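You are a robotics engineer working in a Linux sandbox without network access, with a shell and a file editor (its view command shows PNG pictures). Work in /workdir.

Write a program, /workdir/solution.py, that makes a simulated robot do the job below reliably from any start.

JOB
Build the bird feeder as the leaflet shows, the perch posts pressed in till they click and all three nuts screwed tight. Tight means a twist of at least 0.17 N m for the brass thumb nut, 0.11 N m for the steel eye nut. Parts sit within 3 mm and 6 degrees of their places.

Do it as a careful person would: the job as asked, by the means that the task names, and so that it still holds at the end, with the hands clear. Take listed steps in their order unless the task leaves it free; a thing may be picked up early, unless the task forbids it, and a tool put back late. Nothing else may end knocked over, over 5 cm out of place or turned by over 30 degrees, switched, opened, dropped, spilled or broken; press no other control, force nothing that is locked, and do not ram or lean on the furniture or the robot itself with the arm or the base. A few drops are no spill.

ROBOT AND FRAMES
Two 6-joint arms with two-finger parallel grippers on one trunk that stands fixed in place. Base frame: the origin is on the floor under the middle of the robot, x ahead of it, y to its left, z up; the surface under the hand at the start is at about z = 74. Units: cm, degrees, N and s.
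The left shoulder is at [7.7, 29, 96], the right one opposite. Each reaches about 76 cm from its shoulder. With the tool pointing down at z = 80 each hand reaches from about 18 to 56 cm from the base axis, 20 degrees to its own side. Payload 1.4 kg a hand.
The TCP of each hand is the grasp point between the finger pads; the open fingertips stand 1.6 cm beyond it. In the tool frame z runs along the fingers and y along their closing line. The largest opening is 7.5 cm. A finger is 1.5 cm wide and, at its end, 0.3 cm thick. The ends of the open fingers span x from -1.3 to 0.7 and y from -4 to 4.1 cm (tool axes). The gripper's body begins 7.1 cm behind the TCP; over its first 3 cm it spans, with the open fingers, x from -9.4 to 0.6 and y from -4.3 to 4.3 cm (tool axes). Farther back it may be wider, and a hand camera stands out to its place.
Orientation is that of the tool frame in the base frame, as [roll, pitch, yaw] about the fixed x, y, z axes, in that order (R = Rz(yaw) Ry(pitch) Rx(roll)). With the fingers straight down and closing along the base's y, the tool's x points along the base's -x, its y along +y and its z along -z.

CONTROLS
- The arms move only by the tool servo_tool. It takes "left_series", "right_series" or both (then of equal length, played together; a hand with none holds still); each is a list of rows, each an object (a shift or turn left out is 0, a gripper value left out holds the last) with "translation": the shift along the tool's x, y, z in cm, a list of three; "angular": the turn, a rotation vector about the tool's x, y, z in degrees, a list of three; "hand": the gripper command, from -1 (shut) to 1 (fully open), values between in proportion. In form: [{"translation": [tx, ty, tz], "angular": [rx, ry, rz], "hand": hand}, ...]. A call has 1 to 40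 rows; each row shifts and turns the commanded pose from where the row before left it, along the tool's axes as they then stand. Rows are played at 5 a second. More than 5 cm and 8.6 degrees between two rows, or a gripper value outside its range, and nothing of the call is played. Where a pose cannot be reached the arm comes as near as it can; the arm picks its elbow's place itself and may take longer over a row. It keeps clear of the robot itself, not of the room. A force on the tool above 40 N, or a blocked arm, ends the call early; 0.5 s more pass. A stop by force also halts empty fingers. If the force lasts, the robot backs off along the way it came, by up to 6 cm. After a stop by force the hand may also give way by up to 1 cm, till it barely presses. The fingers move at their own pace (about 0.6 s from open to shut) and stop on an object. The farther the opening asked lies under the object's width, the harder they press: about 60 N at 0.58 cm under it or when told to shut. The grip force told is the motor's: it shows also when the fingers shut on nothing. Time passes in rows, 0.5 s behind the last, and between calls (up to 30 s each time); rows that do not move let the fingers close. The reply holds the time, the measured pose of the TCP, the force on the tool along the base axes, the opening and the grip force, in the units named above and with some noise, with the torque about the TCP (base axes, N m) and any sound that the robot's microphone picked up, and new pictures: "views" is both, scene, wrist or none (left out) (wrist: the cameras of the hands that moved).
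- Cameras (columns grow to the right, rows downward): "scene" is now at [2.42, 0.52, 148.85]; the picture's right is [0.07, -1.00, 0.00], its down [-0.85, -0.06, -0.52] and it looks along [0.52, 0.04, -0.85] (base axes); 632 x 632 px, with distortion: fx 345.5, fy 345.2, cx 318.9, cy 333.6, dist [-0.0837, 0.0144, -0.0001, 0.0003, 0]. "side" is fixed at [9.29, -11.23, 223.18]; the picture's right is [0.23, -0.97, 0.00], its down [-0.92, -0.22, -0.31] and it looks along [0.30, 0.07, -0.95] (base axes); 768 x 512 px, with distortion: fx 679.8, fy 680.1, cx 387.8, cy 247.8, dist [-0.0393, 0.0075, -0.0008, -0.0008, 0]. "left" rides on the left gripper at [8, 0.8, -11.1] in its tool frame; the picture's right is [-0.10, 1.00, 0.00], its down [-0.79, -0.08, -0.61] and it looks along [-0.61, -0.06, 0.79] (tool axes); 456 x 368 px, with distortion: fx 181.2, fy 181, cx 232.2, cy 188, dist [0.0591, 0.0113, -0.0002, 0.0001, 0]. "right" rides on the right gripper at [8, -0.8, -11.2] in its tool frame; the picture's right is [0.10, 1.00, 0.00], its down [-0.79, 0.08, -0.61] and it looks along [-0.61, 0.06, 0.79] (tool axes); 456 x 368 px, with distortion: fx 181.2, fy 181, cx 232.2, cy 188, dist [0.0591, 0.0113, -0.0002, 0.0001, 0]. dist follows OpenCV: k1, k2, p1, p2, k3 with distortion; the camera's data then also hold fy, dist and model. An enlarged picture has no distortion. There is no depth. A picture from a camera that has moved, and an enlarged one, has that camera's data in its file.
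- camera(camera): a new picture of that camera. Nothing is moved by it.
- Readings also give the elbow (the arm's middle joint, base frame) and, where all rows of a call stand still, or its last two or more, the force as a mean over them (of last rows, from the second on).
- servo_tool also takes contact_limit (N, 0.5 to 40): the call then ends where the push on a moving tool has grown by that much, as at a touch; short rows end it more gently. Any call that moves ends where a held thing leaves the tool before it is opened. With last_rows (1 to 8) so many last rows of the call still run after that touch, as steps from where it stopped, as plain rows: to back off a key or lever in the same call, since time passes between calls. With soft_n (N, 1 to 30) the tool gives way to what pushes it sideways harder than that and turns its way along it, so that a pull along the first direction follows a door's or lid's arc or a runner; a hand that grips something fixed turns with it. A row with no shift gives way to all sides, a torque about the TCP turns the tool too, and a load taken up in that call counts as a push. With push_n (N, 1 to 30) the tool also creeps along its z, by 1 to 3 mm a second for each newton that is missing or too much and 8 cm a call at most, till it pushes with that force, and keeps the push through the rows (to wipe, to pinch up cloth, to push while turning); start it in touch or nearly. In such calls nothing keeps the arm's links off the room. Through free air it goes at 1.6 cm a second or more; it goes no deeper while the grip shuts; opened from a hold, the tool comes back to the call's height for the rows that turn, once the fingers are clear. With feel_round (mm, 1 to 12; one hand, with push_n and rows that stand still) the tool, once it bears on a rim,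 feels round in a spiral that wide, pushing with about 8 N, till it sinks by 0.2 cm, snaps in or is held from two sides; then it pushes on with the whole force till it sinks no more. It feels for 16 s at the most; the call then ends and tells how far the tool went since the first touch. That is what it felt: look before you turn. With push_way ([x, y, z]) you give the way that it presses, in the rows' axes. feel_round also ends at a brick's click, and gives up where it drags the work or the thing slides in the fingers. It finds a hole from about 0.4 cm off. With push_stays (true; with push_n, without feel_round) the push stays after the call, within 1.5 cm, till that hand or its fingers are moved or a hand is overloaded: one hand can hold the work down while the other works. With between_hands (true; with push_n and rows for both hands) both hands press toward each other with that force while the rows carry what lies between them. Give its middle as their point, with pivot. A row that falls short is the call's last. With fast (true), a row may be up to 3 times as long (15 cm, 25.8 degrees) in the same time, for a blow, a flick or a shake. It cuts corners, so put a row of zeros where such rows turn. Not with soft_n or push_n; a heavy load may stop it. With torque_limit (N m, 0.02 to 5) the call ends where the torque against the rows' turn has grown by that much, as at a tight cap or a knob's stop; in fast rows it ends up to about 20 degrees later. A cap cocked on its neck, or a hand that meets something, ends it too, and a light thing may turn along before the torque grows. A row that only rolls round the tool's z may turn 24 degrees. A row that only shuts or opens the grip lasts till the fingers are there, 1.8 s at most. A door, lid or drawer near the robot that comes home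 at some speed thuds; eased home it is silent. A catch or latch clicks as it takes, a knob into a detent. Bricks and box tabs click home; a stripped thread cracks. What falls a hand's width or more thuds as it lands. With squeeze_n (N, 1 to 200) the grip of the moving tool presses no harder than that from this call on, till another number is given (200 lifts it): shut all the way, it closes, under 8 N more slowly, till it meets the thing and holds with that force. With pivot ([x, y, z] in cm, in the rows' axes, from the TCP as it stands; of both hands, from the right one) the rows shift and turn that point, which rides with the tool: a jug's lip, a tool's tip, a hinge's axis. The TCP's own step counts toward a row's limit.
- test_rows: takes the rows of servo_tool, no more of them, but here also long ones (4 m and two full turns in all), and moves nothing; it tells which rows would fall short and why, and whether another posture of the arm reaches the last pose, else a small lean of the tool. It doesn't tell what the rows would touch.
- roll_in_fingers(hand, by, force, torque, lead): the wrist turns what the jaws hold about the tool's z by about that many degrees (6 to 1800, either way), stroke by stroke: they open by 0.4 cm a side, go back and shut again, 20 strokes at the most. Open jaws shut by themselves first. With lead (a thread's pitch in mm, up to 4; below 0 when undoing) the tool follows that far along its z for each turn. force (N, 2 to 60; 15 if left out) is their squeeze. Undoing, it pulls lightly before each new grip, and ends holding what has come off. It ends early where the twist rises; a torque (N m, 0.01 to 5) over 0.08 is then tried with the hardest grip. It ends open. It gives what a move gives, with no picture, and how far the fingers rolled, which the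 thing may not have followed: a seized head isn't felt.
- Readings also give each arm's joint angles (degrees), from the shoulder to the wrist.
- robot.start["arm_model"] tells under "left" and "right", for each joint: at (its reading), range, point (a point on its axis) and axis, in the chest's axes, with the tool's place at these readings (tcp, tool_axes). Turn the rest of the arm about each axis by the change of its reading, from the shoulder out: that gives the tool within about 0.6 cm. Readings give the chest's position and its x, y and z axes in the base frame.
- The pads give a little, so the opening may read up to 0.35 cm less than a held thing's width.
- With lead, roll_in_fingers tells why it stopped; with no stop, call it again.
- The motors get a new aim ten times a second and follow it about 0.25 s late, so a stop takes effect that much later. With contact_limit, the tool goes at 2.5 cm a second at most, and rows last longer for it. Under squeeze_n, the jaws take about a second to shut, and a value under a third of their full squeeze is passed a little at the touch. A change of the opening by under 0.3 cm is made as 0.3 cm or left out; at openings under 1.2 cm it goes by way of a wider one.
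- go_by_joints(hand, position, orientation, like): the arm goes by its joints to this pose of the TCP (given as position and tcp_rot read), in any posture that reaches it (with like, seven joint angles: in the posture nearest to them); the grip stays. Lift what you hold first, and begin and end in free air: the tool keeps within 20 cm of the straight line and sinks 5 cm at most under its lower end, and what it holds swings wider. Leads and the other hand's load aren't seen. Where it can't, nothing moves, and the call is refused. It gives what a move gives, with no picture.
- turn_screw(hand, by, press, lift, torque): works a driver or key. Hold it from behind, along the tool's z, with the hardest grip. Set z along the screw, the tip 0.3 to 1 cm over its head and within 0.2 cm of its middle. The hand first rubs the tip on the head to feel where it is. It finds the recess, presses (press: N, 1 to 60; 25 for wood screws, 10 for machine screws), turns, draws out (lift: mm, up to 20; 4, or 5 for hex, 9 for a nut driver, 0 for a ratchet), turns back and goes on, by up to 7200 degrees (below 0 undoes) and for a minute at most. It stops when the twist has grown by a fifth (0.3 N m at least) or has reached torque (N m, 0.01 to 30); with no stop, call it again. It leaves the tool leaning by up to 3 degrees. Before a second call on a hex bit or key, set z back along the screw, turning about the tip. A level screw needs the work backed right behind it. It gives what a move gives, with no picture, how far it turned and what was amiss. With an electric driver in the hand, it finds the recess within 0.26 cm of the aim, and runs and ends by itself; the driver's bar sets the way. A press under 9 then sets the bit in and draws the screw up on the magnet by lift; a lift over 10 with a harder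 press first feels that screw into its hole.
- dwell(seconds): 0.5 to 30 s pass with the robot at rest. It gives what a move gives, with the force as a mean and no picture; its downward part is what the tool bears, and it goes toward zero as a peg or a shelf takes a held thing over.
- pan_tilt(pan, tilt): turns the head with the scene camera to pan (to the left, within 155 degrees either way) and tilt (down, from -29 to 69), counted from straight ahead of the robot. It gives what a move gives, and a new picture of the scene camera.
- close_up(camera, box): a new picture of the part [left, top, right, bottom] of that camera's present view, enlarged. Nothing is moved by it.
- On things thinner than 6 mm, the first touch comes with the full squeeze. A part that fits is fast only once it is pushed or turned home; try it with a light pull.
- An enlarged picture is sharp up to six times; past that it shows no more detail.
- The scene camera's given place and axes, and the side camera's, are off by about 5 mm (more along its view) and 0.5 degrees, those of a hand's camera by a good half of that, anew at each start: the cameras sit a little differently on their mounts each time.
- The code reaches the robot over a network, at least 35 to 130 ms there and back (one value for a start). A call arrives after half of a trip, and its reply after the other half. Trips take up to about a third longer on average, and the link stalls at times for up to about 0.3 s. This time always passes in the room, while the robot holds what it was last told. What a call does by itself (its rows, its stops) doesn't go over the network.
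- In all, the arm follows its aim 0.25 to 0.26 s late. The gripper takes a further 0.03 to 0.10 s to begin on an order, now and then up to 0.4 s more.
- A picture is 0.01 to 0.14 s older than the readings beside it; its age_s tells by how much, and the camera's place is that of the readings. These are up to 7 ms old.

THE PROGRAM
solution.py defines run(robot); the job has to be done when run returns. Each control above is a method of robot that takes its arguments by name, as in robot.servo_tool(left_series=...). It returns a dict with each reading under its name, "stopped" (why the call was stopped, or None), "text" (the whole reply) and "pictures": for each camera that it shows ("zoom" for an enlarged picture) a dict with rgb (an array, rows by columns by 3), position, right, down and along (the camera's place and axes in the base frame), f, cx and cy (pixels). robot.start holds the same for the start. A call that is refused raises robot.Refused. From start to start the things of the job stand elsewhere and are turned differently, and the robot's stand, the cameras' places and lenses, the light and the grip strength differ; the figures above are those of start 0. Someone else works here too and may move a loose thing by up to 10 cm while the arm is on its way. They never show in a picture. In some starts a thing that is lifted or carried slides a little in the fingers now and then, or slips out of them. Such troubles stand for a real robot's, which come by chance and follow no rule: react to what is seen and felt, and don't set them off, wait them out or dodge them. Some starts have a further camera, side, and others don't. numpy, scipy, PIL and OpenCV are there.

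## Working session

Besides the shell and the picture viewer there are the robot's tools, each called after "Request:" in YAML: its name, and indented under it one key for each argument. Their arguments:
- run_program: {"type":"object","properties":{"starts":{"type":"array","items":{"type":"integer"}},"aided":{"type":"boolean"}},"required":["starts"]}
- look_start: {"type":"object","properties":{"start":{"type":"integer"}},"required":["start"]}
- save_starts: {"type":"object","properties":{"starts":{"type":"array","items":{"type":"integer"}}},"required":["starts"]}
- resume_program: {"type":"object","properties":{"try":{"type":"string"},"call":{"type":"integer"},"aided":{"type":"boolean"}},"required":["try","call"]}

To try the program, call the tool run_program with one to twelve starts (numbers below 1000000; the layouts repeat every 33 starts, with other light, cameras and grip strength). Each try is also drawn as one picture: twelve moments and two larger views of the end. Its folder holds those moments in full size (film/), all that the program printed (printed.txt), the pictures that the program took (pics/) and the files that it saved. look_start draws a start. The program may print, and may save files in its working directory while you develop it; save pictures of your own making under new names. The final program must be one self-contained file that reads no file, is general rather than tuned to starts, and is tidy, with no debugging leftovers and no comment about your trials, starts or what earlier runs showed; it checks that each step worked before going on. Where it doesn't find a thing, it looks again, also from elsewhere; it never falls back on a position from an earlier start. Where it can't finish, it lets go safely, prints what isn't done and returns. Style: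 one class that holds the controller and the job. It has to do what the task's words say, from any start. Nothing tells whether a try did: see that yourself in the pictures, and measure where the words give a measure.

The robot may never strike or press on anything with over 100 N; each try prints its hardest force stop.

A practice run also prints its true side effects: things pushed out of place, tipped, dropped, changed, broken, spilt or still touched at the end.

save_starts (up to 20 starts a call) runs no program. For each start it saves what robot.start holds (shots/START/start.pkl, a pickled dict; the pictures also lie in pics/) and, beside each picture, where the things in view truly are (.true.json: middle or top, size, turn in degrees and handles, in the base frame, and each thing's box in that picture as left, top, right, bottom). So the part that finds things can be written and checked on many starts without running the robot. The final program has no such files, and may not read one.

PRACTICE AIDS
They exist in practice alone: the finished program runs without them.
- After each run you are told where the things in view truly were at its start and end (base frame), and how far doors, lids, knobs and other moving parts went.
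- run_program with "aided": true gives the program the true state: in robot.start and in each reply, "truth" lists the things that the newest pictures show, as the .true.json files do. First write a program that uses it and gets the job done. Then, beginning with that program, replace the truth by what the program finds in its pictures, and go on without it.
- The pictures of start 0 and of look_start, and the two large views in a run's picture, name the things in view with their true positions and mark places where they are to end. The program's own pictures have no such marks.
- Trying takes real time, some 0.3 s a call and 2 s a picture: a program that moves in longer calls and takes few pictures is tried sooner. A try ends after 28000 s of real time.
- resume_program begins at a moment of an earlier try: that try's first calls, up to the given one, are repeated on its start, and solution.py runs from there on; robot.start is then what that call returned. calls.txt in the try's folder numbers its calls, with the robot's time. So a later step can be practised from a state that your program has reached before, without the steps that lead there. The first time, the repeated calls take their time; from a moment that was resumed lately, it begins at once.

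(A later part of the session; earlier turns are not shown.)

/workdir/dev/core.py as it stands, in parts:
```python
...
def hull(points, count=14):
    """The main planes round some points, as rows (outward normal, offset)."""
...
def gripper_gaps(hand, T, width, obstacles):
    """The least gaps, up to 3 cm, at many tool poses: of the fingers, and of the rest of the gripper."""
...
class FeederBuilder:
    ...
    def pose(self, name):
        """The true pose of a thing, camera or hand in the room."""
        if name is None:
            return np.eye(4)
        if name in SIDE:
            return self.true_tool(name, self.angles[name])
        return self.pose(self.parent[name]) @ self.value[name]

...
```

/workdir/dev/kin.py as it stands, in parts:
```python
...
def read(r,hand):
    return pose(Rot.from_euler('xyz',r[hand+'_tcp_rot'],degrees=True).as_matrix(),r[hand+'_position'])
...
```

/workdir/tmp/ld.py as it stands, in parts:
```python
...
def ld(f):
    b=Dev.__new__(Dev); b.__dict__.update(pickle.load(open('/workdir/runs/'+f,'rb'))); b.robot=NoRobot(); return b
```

```bash
cd /workdir && cat src/50_move.py src/70_job.py
```

```text
    # ------------------------------------------------------------ travelling

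    def go(self, hand, goal, opening=None):
        """Takes an arm through free air to some joint readings; with a load it goes low and slowly."""
        self.anchor(hand)
        name = self.held(hand)
        load = None if name is None else apply(self.value[name], self.shape(name)['points'])
        skip = [n for n in self.things if name and name in (n, self.parent[n])]
        trip = hand, self.angles[hand], goal, max(self.width[hand], opening or 0), self.obstacles(skip, OTHER[hand]), load
        passing = name and self.low_route(*trip)
        self.note('route', name, passing)
        for margin in (2.8, 2.2, 1.6, 1.2, 0.8):
            passing = passing or self.route(*trip, margin)
        if not passing:
            raise Trouble(f'the {hand} arm finds no free way')
        self.insist(self.play({hand: self.joint_way(hand, passing, 2.6 if name else 4.7)}, opening))

    def anchor(self, hand):
        """Rows count from the commanded pose, which a stop shifts unseen; a move by joints sets it anew."""
        if hand in self.adrift:
            self.adrift.discard(hand)
            T = self.reading[hand]
            with contextlib.suppress(Trouble):
                self.call('go_by_joints', hand=hand, position=T[:3, 3].tolist(), like=self.reply[hand + '_joint angles'],
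                          orientation=Rotation.from_matrix(T[:3, :3]).as_euler('xyz', degrees=True).tolist())
                self.command[hand] = T

    def insist(self, trouble):
        if trouble:
            raise Trouble(trouble)

    def travel(self, hand, T, opening=None):
        goal = self.angles_for(hand, T)
        if joint_room(goal) < 0:
            raise Trouble(f'the {hand} arm cannot reach a pose')
        self.go(hand, goal, opening)

    def park(self, hand):
        if np.abs(self.angles[hand] - PARK).max() > 3:
            self.go(hand, PARK)

    def hover(self, hand, T, heights, opening=None):
        """Travels to the first of some heights above a pose that is within reach."""
        height = next((z for z in heights if joint_room(self.angles_for(hand, raised(T, z))) > 2), heights[-1])
        self.travel(hand, raised(T, height), opening)

    def grip(self, hand, opening, force=None):
        """Opens or shuts the fingers with the arm at rest."""
        self.play({hand: [self.command[hand]]}, opening, **({} if force is None else dict(squeeze_n=force)))

    def nudge(self, hand, T, length=2.0, gain=1.0, **options):
        """Moves the tool toward the true pose T by adding a share of what is missing to the present command."""
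        aim = self.command[hand] @ step(gain * delta(self.reading[hand], self.commanded(hand, T)))
        return self.play({hand: straight(self.command[hand], aim, length, 5)}, **options)

    def slide(self, hand, way, length, **options):
        """Shifts the tool by a vector of the room, in rows of some length."""
        return self.nudge(hand, shift(*way) @ self.pose(hand), length, **options)

    def lift(self, hand, height=4.0):
        """Raises the tool by some height, or as much of it as the arm can."""
        for z in np.linspace(height, 0.5, 12):
            q = self.angles_for(hand, shift(0, 0, z) @ self.pose(hand))
            if np.all((q > JOINT_LOW) & (q < JOINT_HIGH)) and q[2] > min(20, self.angles[hand][2]):
                stopped = self.slide(hand, z * UP, 1.0)
                return self.insist(stopped != OUT_OF_REACH and stopped)

    def home_in(self, hand, goal, tolerance, tries=4):
        """Nudges the tool to the true pose goal() until it is near enough."""
        for _ in range(tries):
            far, turned = apart(self.pose(hand), goal())
            if far + 0.05 * turned < tolerance:
                break
            self.insist(self.nudge(hand, goal(), gain=0.7))

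    # ------------------------------------------------------------ handling parts

    def make_sure(self, hand, name, planned):
        """Checks that a thing that a hand is about to take is still near the pose that was planned with."""
        seen = [self.inspect(hand, name)]
        if not seen[0]:
            seen.append(self.inspect('scene', name))
        if False in seen and True not in seen:
            if name not in self.seat and name not in HOLLOW and not self.carrier(name):
                self.forget(name)
            raise Trouble(f'{name} is not where it was')
        middle = self.shape(name)['middle']
        if np.linalg.norm(apply(self.pose(name), middle) - apply(planned, middle)) > 1.5:
            raise Trouble(f'{name} has been moved')

    def close_on(self, move):
        """Brings the open fingers round a thing, by sight, and shuts them."""
        hand, name, width, planned = move['hand'], move['name'], move['width'], self.pose(move['name'])

        def tool(height=0.0):
            return raised(self.pose(name) @ move['reach'], height)

        if not self.carrier(name):
            self.park(OTHER[hand])
        wider = np.minimum(move['opening'] + np.array([1.2, 0.5, 0]) * (name not in HOLLOW), 7.5)
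        fingers, body = self.clearances(hand, np.array([tool()] * 3), wider, self.obstacles((), OTHER[hand]))
        self.hover(hand, tool(), (6, 5, 4), wider[np.argmax((fingers > fingers[2] - 0.02) & (body > min(body[2], 1.5) - 0.02))])
        self.look_around(hand)
        self.make_sure(hand, name, planned)
        self.insist(self.glide(hand, tool(1.8)))
        self.make_sure(hand, name, planned)
        self.home_in(hand, lambda: tool(1.8), 0.22, 2)
        back = (tool(1) - tool())[:3, 3]
        free = back @ self.reply[hand + '_force']
        self.insist(self.slide(hand, tool(0.08)[:3, 3] - self.pose(hand)[:3, 3], 0.3))
        self.inspect(hand, name)
        for _ in range(2):
            if back @ self.reply[hand + '_force'] > free + 5:
                self.insist(self.slide(hand, 0.25 * back, 0.3))
                break
            self.home_in(hand, tool, 0.18, 1)
        self.note('before closing', np.round(delta(self.pose(hand), tool()), 2), self.reply[hand + '_force'])
        for left in (2, 1, 0):
            self.grip(hand, 0, SQUEEZE.get(kind(name), 45))
            self.note('closed', self.width[hand], width)
            if self.width[hand] < width + 0.1 or not left:
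                break
            self.grip(hand, self.width[hand] + 0.6)
        if self.width[hand] < 0.55 * width - 0.1:
            raise Trouble(f'the fingers missed {name}')
        self.pinch[hand] = self.width[hand]

    def pick(self, move):
        """Takes a part from where it lies, or out of the other hand."""
        hand, name, giver = move['hand'], move['name'], self.carrier(move['name'])
        self.close_on(move)
        self.take_hold(hand, name, move['grasp'], apart(move['grasp'], move['reach'])[1], -0.45 < self.width[hand] - move['width'] < 0.1)
        if giver:
            self.grip(giver, max(self.width[giver] + 0.8, 1.25))
            self.insist(self.glide(giver, self.pose(giver) @ shift(0, 0, -4), 1.0))
            self.park(giver)
        else:
            self.lift_out(hand)
        if self.inspect(hand, name) is False and not self.inspect('scene', name):
            raise Trouble(f'{name} sits badly in the fingers')
        self.note('in hand', np.round(delta(move['grasp'], inv(self.value[name])) * [1, 1, 1, 57, 57, 57], 2))

    def hand_over(self, giver):
        """Passes a part to the other hand, which takes it as the feeder needs it."""
        name = self.held(giver)
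        move = self.best_relay(name, giver, inv(self.value[name]), self.width[giver])
        if not move:
            raise Trouble(f'{name} sits badly in the fingers')
        self.note('relay', round(move['cost'], 1), move['width'], move['meeting'][:3, 2:].T, move['grasp'][:3, 2:].T)
        self.travel(giver, move['meeting'])
        self.inspect(giver, name)
        self.pick(move)

    def lift_out(self, hand):
        """Raises a hand, so far that what it holds comes clear of any rod or groove.  What holds fast there is left."""
        name, height = self.held(hand), 4.0
        for place in self.free_places(name) if name and kind(name) in PLACES else ():
            off, rise = (inv(self.pose('floor')) @ self.pose(name) - place)[:3, 3], PLACES[kind(name)].rises[0]
            if np.hypot(*off[:2]) < 2 and -1 < off[2] < rise + 1.5:
                height = max(height, rise + 1.5 - off[2])
                if self.holds_fast(hand):
                    self.leave_in(hand, place)
                    self.lift(hand)
                    raise Trouble(f'{name} holds fast')
        self.lift(hand, height)

    def holds_fast(self, hand):
        """Tries with a light pull whether what a hand holds is fast."""
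        start, low = self.command[hand], self.pose(hand)[2, 3]
        for _ in range(6):
            self.slide(hand, 0.25 * UP, 0.13)
            self.note('pulled', round(self.pose(hand)[2, 3] - low, 2), self.reply[hand + '_force'])
            if self.reply[hand + '_force'][2] < -6:
                self.play({hand: straight(self.command[hand], start, 0.3)})
                return True
            if self.pose(hand)[2, 3] > low + 0.6:
                break
        return False

    def leave_in(self, hand, place):
        """Lets go of a part that holds fast at its place; a post or nut then only needs fastening."""
        name = self.held(hand)
        if kind(name) not in FASTENED:
            return self.let_go(hand, 'floor')
        height = np.clip(self.offsets(name, place)[1][0], 0, PLACES[kind(name)].rises[0] - 0.2)
        self.seat[name] = place = shift(*place[:3, 3]) @ turn(2, heading((inv(self.pose('floor')) @ self.pose(name))[:2, 0]))
        self.enter(name, shift(0, 0, height) @ self.followed(name, place), spread((0.04, 0.04, 0.1), (0.4, 0.4, 4)), 'floor')
        return self.grip(hand, WRENCH[kind(name)][0] if kind(name) in NUTS else 3.0)

    def take_hold(self, hand, name, grasp, slant, square):
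        """Tells the filter that the fingers have shut on a thing, which centres and mostly squares it."""
        self.attach(name, hand)
        A, pitch = adjoint(grasp), (1 if kind(name) == 'thumb' else 5) + slant
        self.loosen(name, A @ spread((0.05 + slant / 60, 0.5, 0.04 + slant / 100), (5 + slant, pitch / 6, 8 + slant)) @ A.T)
        across = [1, 3, 5]

        def linearise():
            held = self.value[name] @ grasp
            return (adjoint(inv(grasp)) @ self.rates(name, hand))[across], delta(held, np.eye(4))[across]

        self.update(*linearise(), (spread(0.03, 0.6) if square else spread(0.2, 20))[across][:, across], 3, linearise)

    def let_go(self, hand, parent):
        name = self.held(hand)
        self.grip(hand, max(self.width[hand] + 0.5, 1.25))
        self.attach(name, parent)
        self.loosen(name, spread((0.1, 0.1, 0.2), 1.5))

    def destination(self, hand, goal):
        """The best of a goal's poses for a part as it now sits in the fingers, or None."""
        name = self.held(hand)
        for height in (0.35, 0.1):
            higher = dict(goal, poses=shift(0, 0, height) @ goal['poses'])
            found = self.cheapest(np.zeros(1), [self.leaving(name, hand, inv(self.value[name])[None], np.array([self.width[hand]]), higher, True)])
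            if found:
                return goal['poses'][found[2][0]]
        return None

    def lay(self, name, rest, near):
        """Tells the filter that a thing lies on the table as in the pose `rest`, close to another pose."""
        middle, R = self.shape(name)['middle'], near[:3, :3] @ rest[:3, :3].T
        T = turn(2, heading((R[0, 0] + R[1, 1], R[1, 0] - R[0, 1]))) @ rest
        T[:2, 3] += (apply(near, middle) - apply(T, middle))[:2]
        self.enter(name, T, level_spread(T, middle, 0.4, 6))

    def put_down(self, hand, T):
        name = self.held(hand)

        def tool(height=0.0):
            return shift(0, 0, height) @ T @ inv(self.value[name])

        self.hover(hand, tool(), (4, 3, 2))
        self.look_around(hand)
        self.inspect(hand, name)
        self.insist(self.glide(hand, tool(0.5)))
        self.home_in(hand, lambda: tool(0.5), 0.25, 2)
        self.insist(self.slide(hand, (tool(-0.12)[2, 3] - self.pose(hand)[2, 3]) * UP, 0.15))
        self.note('put', np.round(delta(self.pose(name), T), 2), self.reply[hand + '_force'])
        self.let_go(hand, None)
        self.grip(hand, min(self.width[hand] + 0.7, 7.5))
        self.lay(name, T, self.pose(name))
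        self.lift(hand)
        self.make_sure(hand, name, self.pose(name))

    def carry_out(self, move):
        self.pick(move)
        if move.get('relayed'):
            self.hand_over(move['hand'])
        self.deliver(move['name'], move['goal'])

    def deliver(self, name, goal):
        hand = self.carrier(name)
        target = self.destination(hand, goal)
        if target is None:
            raise Trouble(f'{name} sits badly in the fingers')
        (self.fit_in if goal['fits'] else self.put_down)(hand, target)

    # ------------------------------------------------------------ the job

    def begin(self):
        """Parks the arms and finds the things from the head."""
        self.insist(self.play({h: self.joint_way(h, [PARK]) for h in SIDE}))
        self.lens['scene'] = self.call('pan_tilt', pan=0, tilt=58)['pictures']['scene']
        self.enter('scene', camera_pose(self.lens['scene']), spread((0.5, 0.5, 0.9), 0.5))
        for _ in range(3):
            picture = self.survey()
            self.learn_table(picture)
            self.search(picture, THINGS)
            self.note('survey', picture)
            if 'floor' in self.things:
                return self.learn_extent(picture)
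        raise Trouble('the floor is not to be seen')

    def learn_hands(self):
        """Lets each hand look at the table, which tells the errors of its readings."""
        for hand, s in SIDE.items():
            self.travel(hand, shift(30, 22 * s, 96) @ turn(2, -25 * s) @ turn(1, 165), 7.5)
            self.look_around(hand)
            self.learn_fingers(hand)
            self.look_around(hand)
            self.park(hand)

    def install(self, sort):
        """Takes one more part of a kind into the feeder, if need be by way of the table."""
        for name in filter(None, map(self.held, SIDE)):
            if self.destination(self.carrier(name), self.fitting_goal(name)) is None and tilt(self.pose(name)) > 45 and sort != 'post':
                self.hand_over(self.carrier(name))
            return self.deliver(name, self.fitting_goal(name))
        if not self.free_places(sort):
            return None
        if not self.loose_parts(sort):
            self.hunt([n for n in THINGS if kind(n) == sort and n not in self.seat])
        names = sorted(self.loose_parts(sort), key=lambda n: (self.parent[n] != 'floor', self.pose(n)[0, 3] * (-1 if sort == 'pane' else 1)))
        self.bring_floor_in_reach(names[0])
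        for helps in range(9):
            move = next(filter(None, map(self.plan, names[:1] if sort == 'pane' else names)), None)
            self.note('move', move)
            names = [move['name'] if move else names[0]]
            if (not move or (move['cost'] > 4 and helps < 3)) and self.make_way(names[0]) and names[0] in self.things:
                continue
            if not move or names[0] not in self.things:
                break
            self.carry_out(move)
            if move['goal']['fits']:
                return None
        raise Trouble(f'{names[0]} cannot be brought to its place')

    def fasten(self, name):
        if name in self.seat:
            (self.press_post if kind(name) == 'post' else self.tighten)(name)

    def get_clear(self, hand):
        """After a setback: frees a hand from what it touches."""
        if not self.held(hand) and self.reply[hand + '_finger_force'] > 5:
            self.grip(hand, min(self.width[hand] + 1.2, 7.5))
        if np.abs(self.angles[hand] - PARK).max() > 3:
            with contextlib.suppress(Trouble):
                self.lift_out(hand)

    def recover(self, keep):
        """Puts things in order after a setback.  A part that is held is put down, unless `keep` is its kind."""
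        for hand in SIDE:
            self.get_clear(hand)
        self.take_stock()
        for name in filter(None, map(self.held, SIDE)):
            if kind(name) != keep:
                self.set_aside(name)

    def persist(self, task, *arguments, tries=8):
        """Does a task; after each setback it recovers and tries again."""
        for self.setbacks in range(tries):
            try:
                if self.setbacks:
                    again = task == self.install and (self.setbacks % 2 or arguments == ('pane',))
                    self.recover(arguments[0] if again else None)
                task(*arguments)
                self.note('snap', task.__name__, arguments)
                return
            except (Trouble, ArithmeticError, LookupError, ValueError, cv2.error) as trouble:
                self.note('setback', trouble)
                last = trouble
        raise Trouble(last)

    def attempt(self, task, *arguments):
        """Does a task that the feeder can do without; if it fails, only puts things in order."""
        try:
            self.persist(task, *arguments, tries=4)
        except Trouble as trouble:
            print('Left undone:', trouble)
            self.persist(self.recover, None)

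    def assemble(self):
        """Goes through the leaflet's steps, leaving out what is done."""
        for sort in PLACES:
            if self.free_places(sort) and sort in ('post', 'end'):
                self.attempt(self.centre_floor if sort == 'post' else self.fetch_from_behind)
            for _ in range(2 * len(PLACES[sort].poses)):
                for name in [n for n in self.seat if kind(n) == sort and sort in FASTENED and n not in self.fast]:
                    self.persist(self.fasten, name)
                if self.free_places(sort):
                    self.persist(self.install, sort)
            if sort == 'thumb' and 'eye' not in self.fast:    # the second nut may have eased the first
                self.persist(self.fasten, next(n for n in self.seat if kind(n) == sort))

    def undone(self):
        """What is still missing of the job, in words."""
        missing = [f'{len(self.free_places(sort))} x {sort} not fitted' for sort in PLACES if self.free_places(sort)]
        return missing + [f'{n} not fastened' for n in self.seat if kind(n) in FASTENED and n not in self.fast]

    def wind_up(self):
        """Sets down what is held and takes both hands away, as far as that can be done."""
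        for hand in SIDE:
            with contextlib.suppress(Trouble):
                self.get_clear(hand)
                if self.held(hand):
                    self.set_aside(self.held(hand))
            with contextlib.suppress(Trouble):
                self.park(hand)

    def build(self):
        try:
            self.begin()
            self.persist(self.learn_hands)
            for _ in range(2):
                if self.undone():
                    self.assemble()
                    self.persist(self.take_stock)
        except Trouble as trouble:
            print('Stopped:', trouble)
        self.wind_up()
        if self.home:
            with contextlib.suppress(Trouble):
                self.attempt(self.put_back)
            self.wind_up()
        print('Not done: ' + '; '.join(self.undone()) if self.undone() else 'The bird feeder is built.')


def run(robot):
    FeederBuilder(robot).build()
```

```bash
cd /workdir && cat tmp/ld.py; grep -nE 'out of reach|short|body' runs/036_start1/moves.txt | cut -c1-420 | head; cat > tmp/t1.py <<'EOF'
exec(open('tmp/ld.py').read())
P=[(PLATE.min(0),PLATE.max(0),hull(PLATE))]
for n in ('0083','0097','0114','0131','0148'):
    b=ld('036_start1/snap%s.pkl'%n)
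    for h in SIDE:
        if np.abs(b.angles[h]-PARK).max()>5:
            print(n,h,np.round(b.reading[h][:3,3],1),np.round(b.pose(h)[:3,3],1),np.round(b.reading[h][:3,2],2),np.round(b.pose(h)[:3,2],2),'read gap',np.round(gripper_gaps(h,b.reading[h][None],b.width[h],P),2).T,'true gap',np.round(gripper_gaps(h,b.pose(h)[None],b.width[h],P),2).T,np.round(b.angles[h]))
print(np.round(b.pose('wedge'),2))
EOF
python3 tmp/t1.py
```

```text
import sys,pickle,time; sys.path.insert(0,'/workdir/dev')
from rig import *
class NoRobot:
    n=0;t=0
def ld(f):
    b=Dev.__new__(Dev); b.__dict__.update(pickle.load(open('/workdir/runs/'+f,'rb'))); b.robot=NoRobot(); return b
21:    left hand out of reach, approached as far as the arm can: row 21 (row 21: the arm would meet the robot's body; short by 0.4 cm and 5.0 degrees)
27:    right hand out of reach, approached as far as the arm can: row 30 (row 30: the arm would meet the robot's body; short by 0.6 cm and 1.0 degrees)
34:    right hand out of reach, approached as far as the arm can: row 1 (row 1: the arm would meet the robot's body; short by 2.2 cm and 1.0 degrees)
37:    right hand out of reach, approached as far as the arm can: row 1 (row 1: the arm would meet the robot's body; short by 0.4 cm and 0.0 degrees)
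42:    right hand out of reach, approached as far as the arm can: row 1 (row 1: the arm would meet the robot's body; short by 2.0 cm and 0.0 degrees)
49:    right hand out of reach, approached as far as the arm can: row 1 (row 1: the arm would meet the robot's body; short by 2.0 cm and 0.0 degrees)
0083 left [19.  12.7 81.5] [19.6 13.7 82.1] [-0.51 -0.04 -0.86] [-0.56 -0.03 -0.83] read gap [[1.63 3.  ]] true gap [[2.09 3.  ]] [ 29.  25. 127.  54.  74.  84.]
0097 right [20.4 12.9 84.6] [21.5 12.6 84.4] [-0.54  0.26 -0.8 ] [-0.54  0.2  -0.82] read gap [[2.89 3.  ]] true gap [[3. 3.]] [59. 62. 50. 73. 53. -1.]
0114 right [17.7 13.4 82.1] [18.9 12.9 81.6] [-0.46  0.18 -0.87] [-0.47  0.11 -0.88] read gap [[0.29 3.  ]] true gap [[1.43 3.  ]] [60. 56. 68. 61. 61. 58.]
0131 right [17.7 13.3 81.9] [18.8 12.8 81.4] [-0.5   0.34 -0.8 ] [-0.5   0.28 -0.82] read gap [[0.25 2.54]] true gap [[1.36 3.  ]] [61. 53. 73. 50. 53. 16.]
0148 right [17.8 13.6 81.9] [19.  13.  81.6] [-0.46  0.18 -0.87] [-0.45  0.11 -0.89] read gap [[0.41 2.29]] true gap [[1.65 3.  ]] [63. 61. 57. 65. 61. 16.]
[[ 0.06 -1.    0.   17.88]
 [ 1.    0.06  0.   13.27]
 [-0.    0.    1.   74.01]
 [ 0.    0.    0.    1.  ]]
```

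```bash
cd /workdir && sed -n 18,50p runs/036_start1/moves.txt | cut -c1-260; grep -h "meet the robot" runs/03*/moves.txt | wc -l;  grep -l "meet the robot" runs/03*/moves.txt
```

```text
80 79.3 (1.0) servo_tool {} rows[1] l p[44.92, 28.39, 76.0] F[-0.7, -0.1, 1.2] M[-0.01, 0.04, -0.02] w3.15 f0.1
81 80.8 (1.7) servo_tool {} rows[5] l p[44.97, 28.38, 79.88] F[2.0, 0.7, -1.1] M[0.01, -0.04, 0.0] w3.15 f0.1
83 85.8 (7.2) servo_tool {} rows[21] l p[19.03, 12.73, 81.47] F[0.0, -0.2, -0.4] M[0.0, 0.01, -0.04] w0.0 f44.4
    left hand out of reach, approached as far as the arm can: row 21 (row 21: the arm would meet the robot's body; short by 0.4 cm and 5.0 degrees)
84 86.8 (2.2) servo_tool {} rows[1] l p[18.88, 12.79, 81.44] F[0.8, 0.1, -0.8] M[0.0, 0.01, -0.01] w1.2 f0.1
85 88.1 (2.2) servo_tool {} rows[4] l p[18.88, 12.7, 85.38] F[1.1, -0.5, -0.1] M[-0.02, -0.02, 0.0] w1.2 f0.1
86 88.9 (1.1) go_by_joints {'hand': 'left', 'position': [18.88, 12.7, 85.38], 'like': [28.9, 18.1, 0.0, 125.1, 62.7, 73.5, 84.5], 'orientation': [154.49999999999997, -17.2, -116.6]} rows[0] l p[18.9, 12.73, 85.36] F[-0.1, 0.6, -0.2] M[0.0, 0.0, 0.01] w1.2 f0.1
87 92.5 (4.0) servo_tool {} rows[15] l p[-5.52, 50.02, 88.9] F[0.1, 0.1, 0.4] M[-0.02, -0.04, 0.04] w1.2 f0.0
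97 109.9 (16.2) servo_tool {} rows[31] r p[20.37, 12.93, 84.64] F[-2.5, -2.4, -0.5] M[0.01, -0.01, -0.04] w0.0 f43.3
    right hand out of reach, approached as far as the arm can: row 30 (row 30: the arm would meet the robot's body; short by 0.6 cm and 1.0 degrees)
98 110.9 (2.7) servo_tool {} rows[1] r p[20.36, 12.96, 84.6] F[0.0, 0.7, 1.2] M[-0.01, -0.01, 0.01] w1.2 f0.0
99 112.5 (1.5) servo_tool {} rows[5] r p[20.36, 12.98, 88.53] F[-0.8, -1.4, -0.4] M[0.02, 0.0, -0.07] w1.2 f0.1
100 113.2 (0.8) go_by_joints {'hand': 'right', 'position': [20.36, 12.98, 88.53], 'like': [58.9, 60.7, 0.0, 43.2, 80.7, 53.2, -0.7], 'orientation': [143.2, -4.1, -120.50000000000004]} rows[0] r p[20.38, 13.01, 88.55] F[-1.4, -1.2, 0.3] M[-0.02, 0.01, -0.03] w1
101 119.8 (7.0) servo_tool {} rows[28] r p[-5.53, -50.18, 88.93] F[0.4, 0.2, 0.1] M[0.01, -0.03, -0.04] w1.2 f0.1
111 136.9 (16.6) servo_tool {} rows[28] r p[17.92, 13.48, 82.42] F[-2.0, -2.8, -0.2] M[0.05, 0.01, -0.02] w0.0 f45.4
114 137.9 (0.8) servo_tool {} rows[1] r p[17.72, 13.4, 82.06] F[0.0, 0.6, -0.1] M[0.0, -0.04, -0.01] w0.0 f44.8
    right hand out of reach, approached as far as the arm can: row 1 (row 1: the arm would meet the robot's body; short by 2.2 cm and 1.0 degrees)
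115 138.8 (0.8) servo_tool {} rows[1] r p[17.73, 13.4, 82.06] F[-0.7, -0.2, 0.5] M[-0.03, -0.01, 0.0] w1.2 f0.1
116 139.6 (0.6) servo_tool {} rows[5] r p[17.79, 13.46, 82.34] F[0.3, 2.7, -0.2] M[0.01, -0.02, 0.0] w1.2 f0.0
    right hand out of reach, approached as far as the arm can: row 1 (row 1: the arm would meet the robot's body; short by 0.4 cm and 0.0 degrees)
117 140.3 (0.8) go_by_joints {'hand': 'right', 'position': [17.79, 13.46, 82.34], 'like': [60.2, 56.1, 0.0, 67.6, 61.3, 60.7, 58.3], 'orientation': [168.2, -27.500000000000007, -176.6]} rows[0] r p[17.78, 13.45, 82.29] F[1.0, 1.0, 0.3] M[0.01, -0.01, 0.0] w1.2
118 146.9 (6.2) servo_tool {} rows[27] r p[-5.63, -49.99, 88.85] F[-0.2, -1.5, 0.6] M[0.05, -0.05, 0.0] w1.2 f0.0
128 163.3 (16.1) servo_tool {} rows[30] r p[18.14, 13.61, 82.79] F[0.1, 0.1, -0.6] M[0.03, 0.04, 0.01] w0.0 f45.2
131 164.3 (1.0) servo_tool {} rows[1] r p[17.71, 13.34, 81.91] F[1.6, 0.8, 0.3] M[0.01, -0.03, 0.04] w0.0 f44.3
    right hand out of reach, approached as far as the arm can: row 1 (row 1: the arm would meet the robot's body; short by 2.0 cm and 0.0 degrees)
132 165.3 (1.1) servo_tool {} rows[1] r p[17.77, 13.41, 82.01] F[0.4, 0.4, -0.2] M[0.01, -0.01, 0.0] w1.2 f0.1
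133 166.8 (1.7) servo_tool {} rows[5] r p[17.71, 13.32, 85.97] F[0.7, 1.8, -0.9] M[0.02, 0.01, 0.02] w1.2 f0.1
134 167.6 (0.9) go_by_joints {'hand': 'right', 'position': [17.71, 13.32, 85.97], 'like': [60.7, 49.7, 0.0, 69.9, 56.5, 53.1, 15.9], 'orientation': [143.29999999999998, -5.699999999999989, -131.99999999999997]} rows[0] r p[17.74, 13.32, 85.9] F[0.9, 1.5, 0.2] 
135 175.4 (8.3) servo_tool {} rows[35] r p[-5.55, -50.17, 89.01] F[0.4, 0.1, 1.1] M[0.0, 0.03, 0.02] w1.2 f0.2
145 195.1 (17.1) servo_tool {} rows[38] r p[18.2, 13.5, 82.58] F[-2.0, -2.5, -0.2] M[0.02, -0.01, -0.02] w0.0 f44.3
148 196.1 (2.1) servo_tool {} rows[1] r p[17.81, 13.6, 81.88] F[0.1, 0.5, 1.1] M[-0.02, 0.01, -0.02] w0.0 f44.5
    right hand out of reach, approached as far as the arm can: row 1 (row 1: the arm would meet the robot's body; short by 2.0 cm and 0.0 degrees)
11
runs/035_start1/moves.txt
runs/036_start1/moves.txt
```

```bash
cd /workdir && cat tools/ed.py && grep -n "post=\|wedge=\|def post\|def wedge" -A6 src/10_shapes.py | head -70; grep -n "RESTS" -A8 src/10_shapes.py | head -40
```

```text
import re
def sub(f,a,b,n=1):
    p='/workdir/src/'+f+'.py'; s=open(p).read(); assert s.count(a)>=1,(f,a[:60]); assert n!=1 or s.count(a)==1,('many',f,a[:60]); open(p,'w').write(s.replace(a,b))
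def func(f,name,new):
    """replace a def (method or function) by new text ('' deletes)"""
    p='/workdir/src/'+f+'.py'; s=open(p).read(); m=re.search(r'^( *)def %s\('%name,s,re.M); assert m,(f,name)
    e=re.compile(r'\n+(?= {0,%d}[^ \n])|\n*\Z'%len(m.group(1))).search(s,m.end())
    open(p,'w').write(s[:m.start()]+new.strip('\n')+s[e.start():] if new else s[:m.start()]+s[e.end():])
116:def wedge_shape(a=5.7, b=1.97, side=1.74, high=3.6):
117-    profile = [(-b, 0), (b, 0), (b, side), (0, high), (-b, side)]
118-    return make_shape(moved_edges(ALONG_X, prism(profile, -a, a, 0.3)),
119-                      [apply(ALONG_X, extrude(profile, -a, a))], 'pale')
120-
121-
122-def lathe(profile, gap, corners):
--
141:def post_shape(foot=0.495, body=0.797, pin=0.395, low=0.76, high=2.77, top=4.05, bevel=0.06):
142-    profile = [(0, 0), (foot - bevel, 0), (foot, bevel), (foot, low), (body, low), (body, high), (pin, high),
143-               (pin, top - bevel), (pin - bevel, top), (0, top)]
144-    return make_shape(lathe(profile, 0.12, 20), drums((foot, 0, low), (body, low, high), (pin, high, top)), 'green')
145-
146-
147-def rod_shape(radius=0.3, thread=14.97, top=16.9, bevel=0.11):
--
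242:SHAPES = dict(floor=floor_shape(), pan=pan_shape(), wedge=wedge_shape(), post=post_shape(), rail=rail_shape(),
243-              cup=cup_shape(), end=end_shape(), pane=pane_shape(), roof=roof_shape(), bar=bar_shape(),
244-              thumb=thumb_shape(), eye=eye_shape(), rack=rack_shape(), holder=holder_shape(), leaflet=leaflet_shape(),
245-              rod=rod_shape())
246-ROUND = ('post', 'cup', 'thumb', 'rod')
247-NUTS = ('thumb', 'eye')
248-for _kind, _shape in SHAPES.items():
--
252:RESTS = dict(pan=[(0, 0), (180, 0), (90, 0)], wedge=[(0, 0), (137, 0), (90, 0)], post=[(90, 0), (0, 0), (180, 0)],
253-             rail=[(0, 0), (90, 0)], cup=[(0, 0), (180, 0), (90, 0)], pane=[(0, 0), (90, 0)],
254-             end=[(0, 0), (0, 90), (0, -90), (90, 0)], roof=[(0, 0), (142, 0)], bar=[(0, 0), (131, 0), (90, 0)],
255-             thumb=[(0, 0), (180, 0), (90, 0)], eye=[(101, 0), (0, 0)])
256-
257-# Mean and spread of each material's tones, counted from the table's.
258-COLOURS = dict(wood=((-0.15, 0.85, 0.0), (0.45, 0.25, 0.11)), pale=((0.05, 0.36, 0.05), (0.45, 0.16, 0.08)),
252:RESTS = dict(pan=[(0, 0), (180, 0), (90, 0)], wedge=[(0, 0), (137, 0), (90, 0)], post=[(90, 0), (0, 0), (180, 0)],
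253-             rail=[(0, 0), (90, 0)], cup=[(0, 0), (180, 0), (90, 0)], pane=[(0, 0), (90, 0)],
254-             end=[(0, 0), (0, 90), (0, -90), (90, 0)], roof=[(0, 0), (142, 0)], bar=[(0, 0), (131, 0), (90, 0)],
255-             thumb=[(0, 0), (180, 0), (90, 0)], eye=[(101, 0), (0, 0)])
256-
257-# Mean and spread of each material's tones, counted from the table's.
258-COLOURS = dict(wood=((-0.15, 0.85, 0.0), (0.45, 0.25, 0.11)), pale=((0.05, 0.36, 0.05), (0.45, 0.16, 0.08)),
259-               brass=((0.1, 0.9, 0.28), (0.5, 0.35, 0.13)), drab=((-0.35, 0.2, 0.0), (0.5, 0.12, 0.06)),
260-               green=((-0.4, -0.1, 0.48), (0.45, 0.16, 0.2)), blue=((-0.5, -0.9, 0.0), (0.5, 0.35, 0.15)),
--
272:    for roll, pitch in RESTS.get(kind(name), [(0, 0)]):
273-        T = turn(1, pitch) @ turn(0, roll) @ shift(*-shape['middle'])
274-        poses.append(shift(0, 0, -apply(T, shape['corners'])[:, 2].min()) @ T)
275-    return poses
```

```bash
cd /workdir && cat src/55_fit_in.py
```

```text
    # ------------------------------------------------------------ fitting parts in

    def mates(self, name, place):
        """For each foot of a part at its place, the fitted part that it meets there."""
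        others = [n for n in self.seat if kind(n) == MATES.get(kind(name))]
        return [min(others, key=lambda n: np.linalg.norm(self.seat[n][:2, 3] - foot[:2]))
                for foot in apply(place, PLACES[kind(name)].feet) if others]

    def followed(self, name, place):
        """A place on the floor, shifted and turned as the parts that it meets sit within their play."""
        mouths = apply(place, PLACES[kind(name)].feet + PLACES[kind(name)].rises[0] * UP)
        off = np.array([apply(self.value[n] @ inv(self.seat[n]), p) - p for n, p in zip(self.mates(name, place), mouths)])
        if not len(off):
            return place
        arm = mouths - mouths.mean(0)
        yaw = np.cross(arm, off)[:, 2].sum() / ((arm ** 2).sum() + 1)
        return shift(*np.clip(off.mean(0), -0.25, 0.25)) @ place @ turn(2, yaw / DEG)

    def over(self, name, place, height=0.0):
        """The tool pose that holds a part some way above a place on the floor."""
        return self.pose('floor') @ shift(0, 0, height) @ self.followed(name, place) @ inv(self.value[name])

    def offsets(self, name, place):
        """How far the feet of a part are from where they belong: sideways, and each one's height."""
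        feet = PLACES[kind(name)].feet
        off = apply(inv(self.pose('floor')) @ self.pose(name), feet) - apply(self.followed(name, place), feet)
        self.note('offsets', off.ravel())
        return np.linalg.norm(off[:, :2], axis=1).max(), off[:, 2]

    def sight(self, camera, name, place):
        """Takes close looks at a part over its place, and at what it meets there."""
        T, feet = self.pose(name), PLACES[kind(name)].feet
        others = ['floor'] + sorted(set(self.mates(name, place))) + ['bar'] * (kind(name) == 'thumb')
        seen = [self.inspect(camera, name, others, 2.5)]
        for foot in apply(T, feet) if camera in SIDE and np.ptp(feet[:, 0]) > 13 else []:
            ray = apply(inv(self.pose(self.eye(camera))), foot)
            if np.abs(ray[:2]).max() < 0.9 * ray[2]:
                picture = self.zoom(camera, [foot], 3.0)
                seen.append([self.refit(picture, n) for n in others + [name]][-1])
        return any(seen) or seen[0]

    def watch(self, hand, name, place):
        """Follows the floor and a part at its place; a long part is also looked at from the head."""
        self.follow('floor')
        long = np.ptp(PLACES[kind(name)].feet[:, 0]) > 13
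        seen = [self.sight(camera, name, place) for camera in ['scene'] * int(long) + [hand]]
        return any(seen) or seen[-1]

    def bring_over(self, hand, place, clear):
        """Carries a part to `clear` above the height at which it first meets its place."""
        name = self.held(hand)
        rise = PLACES[kind(name)].rises[0]
        self.park(OTHER[hand])
        self.follow('floor')
        self.hover(hand, self.over(name, place), rise + np.array([4, 2.5, 1.5]))
        self.follow('floor')
        self.look_around(hand)
        self.inspect(hand, name, sorted(set(self.mates(name, place))), 4)
        self.insist(self.glide(hand, self.over(name, place, rise + clear + 0.2), 1.5))
        self.sight('scene', name, place)
        self.sight(hand, name, place)

    def probe(self, hand, place, rise, stir, twist=0.0):
        """Lowers a part a little past the height `rise` above its place, stirring it as widely as given (cm,
        degrees).  True if it felt no rim."""
        name, depth = self.held(hand), min(rise - 0.13, 0.8)

        def sunk():
            return rise - self.offsets(name, place)[1].mean()

        level, axis = shift(0, 0, sunk()) @ self.command[hand], self.value[name]
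        shares = np.linspace(0, 1, 20 if stir or twist else 4)
        phases = self.rng.uniform(0, 7) + np.arange(len(shares)) * 60 * DEG
        way = [shift(stir * r * np.cos(a), stir * r * np.sin(a), z) @ level @ axis @ turn(2, twist * r * np.sin(a)) @ inv(axis)
               for r, a, z in zip(0.25 + 0.75 * shares, phases, -0.5 * shares)]
        self.insist(self.play({hand: [shift(0, 0, 0.1) @ level] + way + [shift(0, 0, -0.6) @ level]}))
        for _ in range(3):
            if self.reply[hand + '_force'][2] > 3.5 or sunk() > depth - 0.08:
                break
            self.insist(self.slide(hand, (sunk() - depth - 0.05) * UP, 0.15))
        self.note('probed', round(sunk(), 2), self.reply[hand + '_force'], self.reply[hand + '_ft_torque'])
        return sunk() - 0.025 * max(self.reply[hand + '_force'][2], 0) > depth - 0.18

    def lead_in(self, hand, place, rise, clear, on_rod):
        """Lowers a part into the mouth of a hole or groove, or onto a rod, `rise` above its place.  While
        it bears on the rim, it is lifted and tried again, each time a little farther aside; a part that
        already rides on a rod is turned about it instead."""
        name = self.held(hand)
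        reach, phase = max(np.abs(PLACES[kind(name)].feet).max(), 4), self.rng.uniform(0, 360)
        inward = -0.06 * np.sign(place[1, 3]) * (kind(name) == 'pane')    # the groove's inner lip slopes into it
        for attempt in range(9):
            x, y, _ = turn(2, phase + 137 * attempt)[:3, 0] * 0.095 * np.sqrt(max(attempt - 1, 0))
            yaw = self.rng.normal(0, 0.028 * attempt * (attempt > 1))
            if on_rod:
                T = self.pose(name)
                yaw = heading((inv(T) @ self.pose('floor') @ place)[:2, 0]) + 10 * yaw
                self.insist(self.glide(hand, shift(0, 0, rise + clear - self.offsets(name, place)[1].mean()) @ T @ turn(2, yaw) @ inv(self.value[name])))
                felt_in = self.probe(hand, place, rise, 0, 3 * (attempt > 0))
            else:
                aim = shift(x, y + inward, 0) @ place @ turn(2, 0.5 * yaw / reach / DEG)
                self.home_in(hand, lambda: self.over(name, aim, rise + clear), 0.13, 3)
                felt_in = self.probe(hand, place, rise, 0.3 * (attempt % 3 < 2))
            if felt_in:
                self.watch(hand, name, place)
                aside, heights = self.offsets(name, place)
                if heights.max() < rise - 0.25 and np.ptp(heights) < 0.7 and aside < 0.7:
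                    return
            self.insist(self.slide(hand, (rise + clear + 0.1 - self.offsets(name, place)[1].min()) * UP, 0.45))
            self.watch(hand, name, place)
        raise Trouble(f'{name} does not go in')

    def lower(self, hand, place, height):
        """Takes a part that has been led in down to some height above its place; where it sticks, it is
        eased off and set square."""
        name, sticks = self.held(hand), 0
        for most in [1.5] + [4] * 12:
            left = self.offsets(name, place)[1].mean() - height
            if left < 0.25:
                return
            stopped = self.slide(hand, -min(left, most) * self.pose('floor')[:3, 2], 0.5, contact_limit=7)
            self.note('lowered', stopped, self.reply[hand + '_force'])
            if self.offsets(name, place)[1].mean() - height < 0.25 + 0.2 * bool(stopped) and left < 1.5:
                return
            if stopped:
                self.insist(self.slide(hand, 0.4 * UP, 0.4))
                self.watch(hand, name, place)
                self.insist(self.nudge(hand, self.over(name, place, self.offsets(name, place)[1].mean()), 0.3))
            else:
                self.follow('floor')
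                self.inspect('scene' if kind(name) == 'pane' else hand, name, ['floor'], 2.5)
            aside, heights = self.offsets(name, place)
            sticks += bool(stopped)
            if sticks > 4 or np.ptp(heights) > 1 or aside > 0.7:
                break
        raise Trouble(f'{name} jams')

    def fit_in(self, hand, target):
        """Puts the part that a hand holds into the feeder, at a pose in the room, and checks its seat."""
        name, clicks = self.held(hand), self.clicks
        place, rises = inv(self.pose('floor')) @ target, PLACES[kind(name)].rises
        seat = self.nearest_alike(name, min(self.free_places(name), key=lambda T: apart(T, place)[0]), place)
        if kind(name) in NUTS:
            return self.start_nut(hand, seat)
        clear = 0.65 if kind(name) == 'pane' else 0.3
        self.bring_over(hand, place, clear)
        for rise, below in zip(rises, rises[1:] + [-0.3]):
            self.lead_in(hand, place, rise, clear, rise < rises[0])
            self.lower(hand, place, below + 0.4)
        self.let_go(hand, 'floor')
        self.lift(hand)
        self.check_seat(hand, name, seat)
        self.seated(name, seat, spread((0.06, 0.06, 0.04), 0.3))
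        if kind(name) == 'post' and self.clicks > clicks:
            self.fast.add(name)

    def check_seat(self, hand, name, seat):
        """Makes sure that a part that was let go has sunk into its place."""
        def there():
            aside, heights = self.offsets(name, seat)
            play = 0.45 + 0.2 * (kind(name) == 'pan')    # the height of its thin rim is hard to see
            return max(aside, heights.max()) < play and np.ptp(heights) < 0.5 and tilt(inv(seat) @ self.value[name]) < 9

        seen = [self.watch(hand, name, seat)]
        self.note('left at', seen, there())
        if seen[0] and there():
            return
        self.park(hand)
        self.loosen(name, spread((0.1, 0.1, 0.2), 1.5))
        seen.append(self.sight('scene', name, seat))
        self.note('left at', seen, there())
        if there() and (True in seen or False not in seen):
            return
        picture, left = self.zoom('scene', apply(self.pose(name), self.shape(name)['corners']), 2.5), self.value[name]
        as_left = self.fit(picture, name)['score']
        self.enter(name, self.followed(name, seat), spread(0.05, 0.3), 'floor')
        as_seated = self.fit(picture, name)
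        self.note('as seated', as_left, as_seated['score'], as_seated['moved'])
        if as_seated['score'] > max(as_left - 0.04, 0.58) and as_seated['moved'] < 0.25:
            return
        self.enter(name, left, spread(0.15, 1.5), 'floor')
        if True not in seen:
            self.forget(name)
        raise Trouble(f'{name} does not sit in its place')

    # ------------------------------------------------------------ posts and nuts

    def press_post(self, name):
        """Takes a post from above and presses it down till it clicks."""
        G = (shift(0, 0, 3.1) @ turn(2, np.arange(0, 360, 15))[:, None] @ turn(1, 180 + np.arange(-30, 31, 5))).reshape(-1, 4, 4)
        move = self.best_hold(name, (G, np.full(len(G), 1.59), 3 * (1 + G[:, 2, 2])), self.obstacles([name]))
        if not move:
            raise Trouble(f'{name} is out of reach')
        hand, clicks = move['hand'], self.clicks
        self.close_on(move)
        start = self.command[hand]
        for _ in range(16):
            stopped = self.slide(hand, -0.35 * UP, 0.18)
            self.note('press', self.reading[hand][:3, 3], self.reply[hand + '_force'], self.clicks - clicks)
            if self.clicks > clicks or stopped or self.reply[hand + '_force'][2] > 34:
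                break
        self.play({hand: straight(self.command[hand], start, 0.7)})
        self.grip(hand, 3.0)
        self.lift(hand)
        if self.clicks > clicks:
            self.fast.add(name)
        elif self.setbacks < 2:
            raise Trouble(f'{name} does not click')

    def stroke(self, hand, name, place, G):
        """The widest stroke that a hand can make about a nut's place at the grasp G: gives the place turned
        to the middle of the stroke, and half its span."""
        tools = self.pose('floor') @ shift(0, 0, 0.3) @ place @ turn(2, np.arange(0, 360, 5)) @ G
        fingers, body = self.clearances(hand, tools, WRENCH[kind(name)][0], self.obstacles([name]))
        runs = run_lengths((joint_room(self.angles_for(hand, tools)) > 4) & (fingers > 0.03) & (body > 0.5))
        runs *= joint_room(self.angles_for(hand, shift(0, 0, 3.3) @ tools)) > 2    # it comes and leaves at the start
        half = 2.5 * (runs.max() - 1)
        return place @ turn(2, 5 * runs.argmax() - half), half

    def swing(self, hand, name, place, G, angle, heights, pace, **options):
        """Takes the tool round a nut's place to an angle, and from one height to another, in rows of `pace`
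        degrees.  Gives whether a twist stopped it, and how far it turned clockwise."""
        axis = self.pose('floor') @ self.followed(name, place)

        def now():
            return heading((inv(axis) @ self.pose(hand) @ inv(G))[:2, 0])

        start = now()
        count = 2 + int(abs(angle - start) / pace)
        way = [self.commanded(hand, axis @ shift(0, 0, z) @ turn(2, a) @ G)
               for a, z in zip(np.linspace(start, angle, count)[1:], np.linspace(*heights, count)[1:])]
        stopped = self.play({hand: way}, fast=pace > 5, **options)
        self.note('swung', stopped, round(start), round(now()), self.reply[hand + '_force'], self.reply[hand + '_ft_torque'], self.width[hand])
        if stopped and 'torque' not in stopped:
            raise Trouble(stopped)
        return bool(stopped), start - now()

    def start_nut(self, hand, seat):
        """Sets the nut that a hand holds on its thread and gives it a first stroke."""
        name = self.held(hand)
        rise = PLACES[kind(name)].rises[0]
        place, half = self.stroke(hand, name, seat, inv(self.value[name]))
        if half < 45:
            raise Trouble(f'there is no room to turn {name}')
        self.bring_over(hand, place @ turn(2, half), 0.2)
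        for attempt in range(7):
            aim = shift(*self.rng.normal(0, 0.025 * attempt, 2)) @ place @ turn(2, half)
            self.home_in(hand, lambda: self.over(name, aim, rise + 0.2), 0.07)
            self.sight(hand, name, place)
            self.home_in(hand, lambda: self.over(name, aim, rise + 0.15), 0.08, 2)
            self.insist(self.slide(hand, (rise - 0.5 - self.offsets(name, place)[1][0]) * UP, 0.15))
            self.watch(hand, name, place)
            G = inv(self.value[name])
            self.swing(hand, name, place, G, -half, (rise - 0.4, rise - 0.45), 8, torque_limit=0.15)
            self.watch(hand, name, place)
            aside, (height,) = self.offsets(name, place)
            if (aside < 0.25 and height < rise - 0.2) or self.holds_fast(hand):
                self.leave_in(hand, seat)
                self.swing(hand, name, place, G, half, (rise - 0.3, rise + 0.2), 22)
                return self.lift(hand)
            self.swing(hand, name, place, G, half, (rise + 0.3, rise + 0.3), 8)
        raise Trouble(f'{name} does not find its thread')

    def tighten(self, name):
        """Turns a nut down its thread with quick strokes till it bears, and then slowly till it is tight."""
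        opening, pinch, twist = WRENCH[kind(name)]
        leans = {lean: shift(0, 0, pinch) @ turn(1, 180 + lean) @ shift(0.1, 0, -1) for lean in (0, 10, -10, 20, -20)}
        hand, lean, place, half = max(((h, lean, *self.stroke(h, name, self.seat[name], G)) for h in SIDE for lean, G in leans.items()),
                                      key=lambda option: option[3] - 0.8 * abs(option[1]))
        self.note('stroke', hand, lean, half)
        if half < 55:
            raise Trouble(f'there is no room to turn {name}')
        G, bears = leans[lean], name in self.fast

        def height():
            return self.offsets(name, place)[1][0]

        def start():
            """The fingers take the eye square: by the faces of its ring, or by its rim."""
            return half - (half - heading((inv(place) @ self.value[name])[:2, 0])) % 90 * (name == 'eye')

        def tool():
            return self.pose('floor') @ self.followed(name, place) @ shift(0, 0, height()) @ turn(2, half) @ G

        self.park(OTHER[hand])
        self.hover(hand, tool(), (5, 4, 3), opening)
        self.look_around(hand)
        self.watch(hand, name, place)
        self.insist(self.glide(hand, tool(), 1.0))
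        self.swing(hand, name, place, G, start(), (height(), height()), 22)
        for _ in range(int(2400 / half)):
            if self.watch(hand, name, place) is False and not self.inspect('scene', name):
                raise Trouble(f'{name} is not on its thread')
            z, stops = height() - 0.12 * (height() > 0.55), 0
            self.grip(hand, 0, 50 if bears else 15)
            if bears:
                turned, end = 0, max(start() - 60, -half)
                while bears and stops < 3:
                    bears, more = self.swing(hand, name, place, G, end, (z, z), 3, torque_limit=twist)
                    turned, stops = turned + more, stops + bears * (1 + (more < 2.5))
            else:
                bears, turned = self.swing(hand, name, place, G, -half, (z, z - PITCH * half / 180), 22, torque_limit=0.15)
            self.value[name] = self.value[name] @ shift(0, 0, -PITCH * turned / 360) @ turn(2, -turned)
            self.loosen(name, spread((0.02, 0.02, 0.05), (0.3, 0.3, 4)))
            self.grip(hand, opening)
            self.swing(hand, name, place, G, half if stops >= 3 else start(), (height(), height()), 22)
            if stops >= 3:
                self.fast.add(name)
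                return self.lift(hand)
        raise Trouble(f'{name} does not get tight')
```

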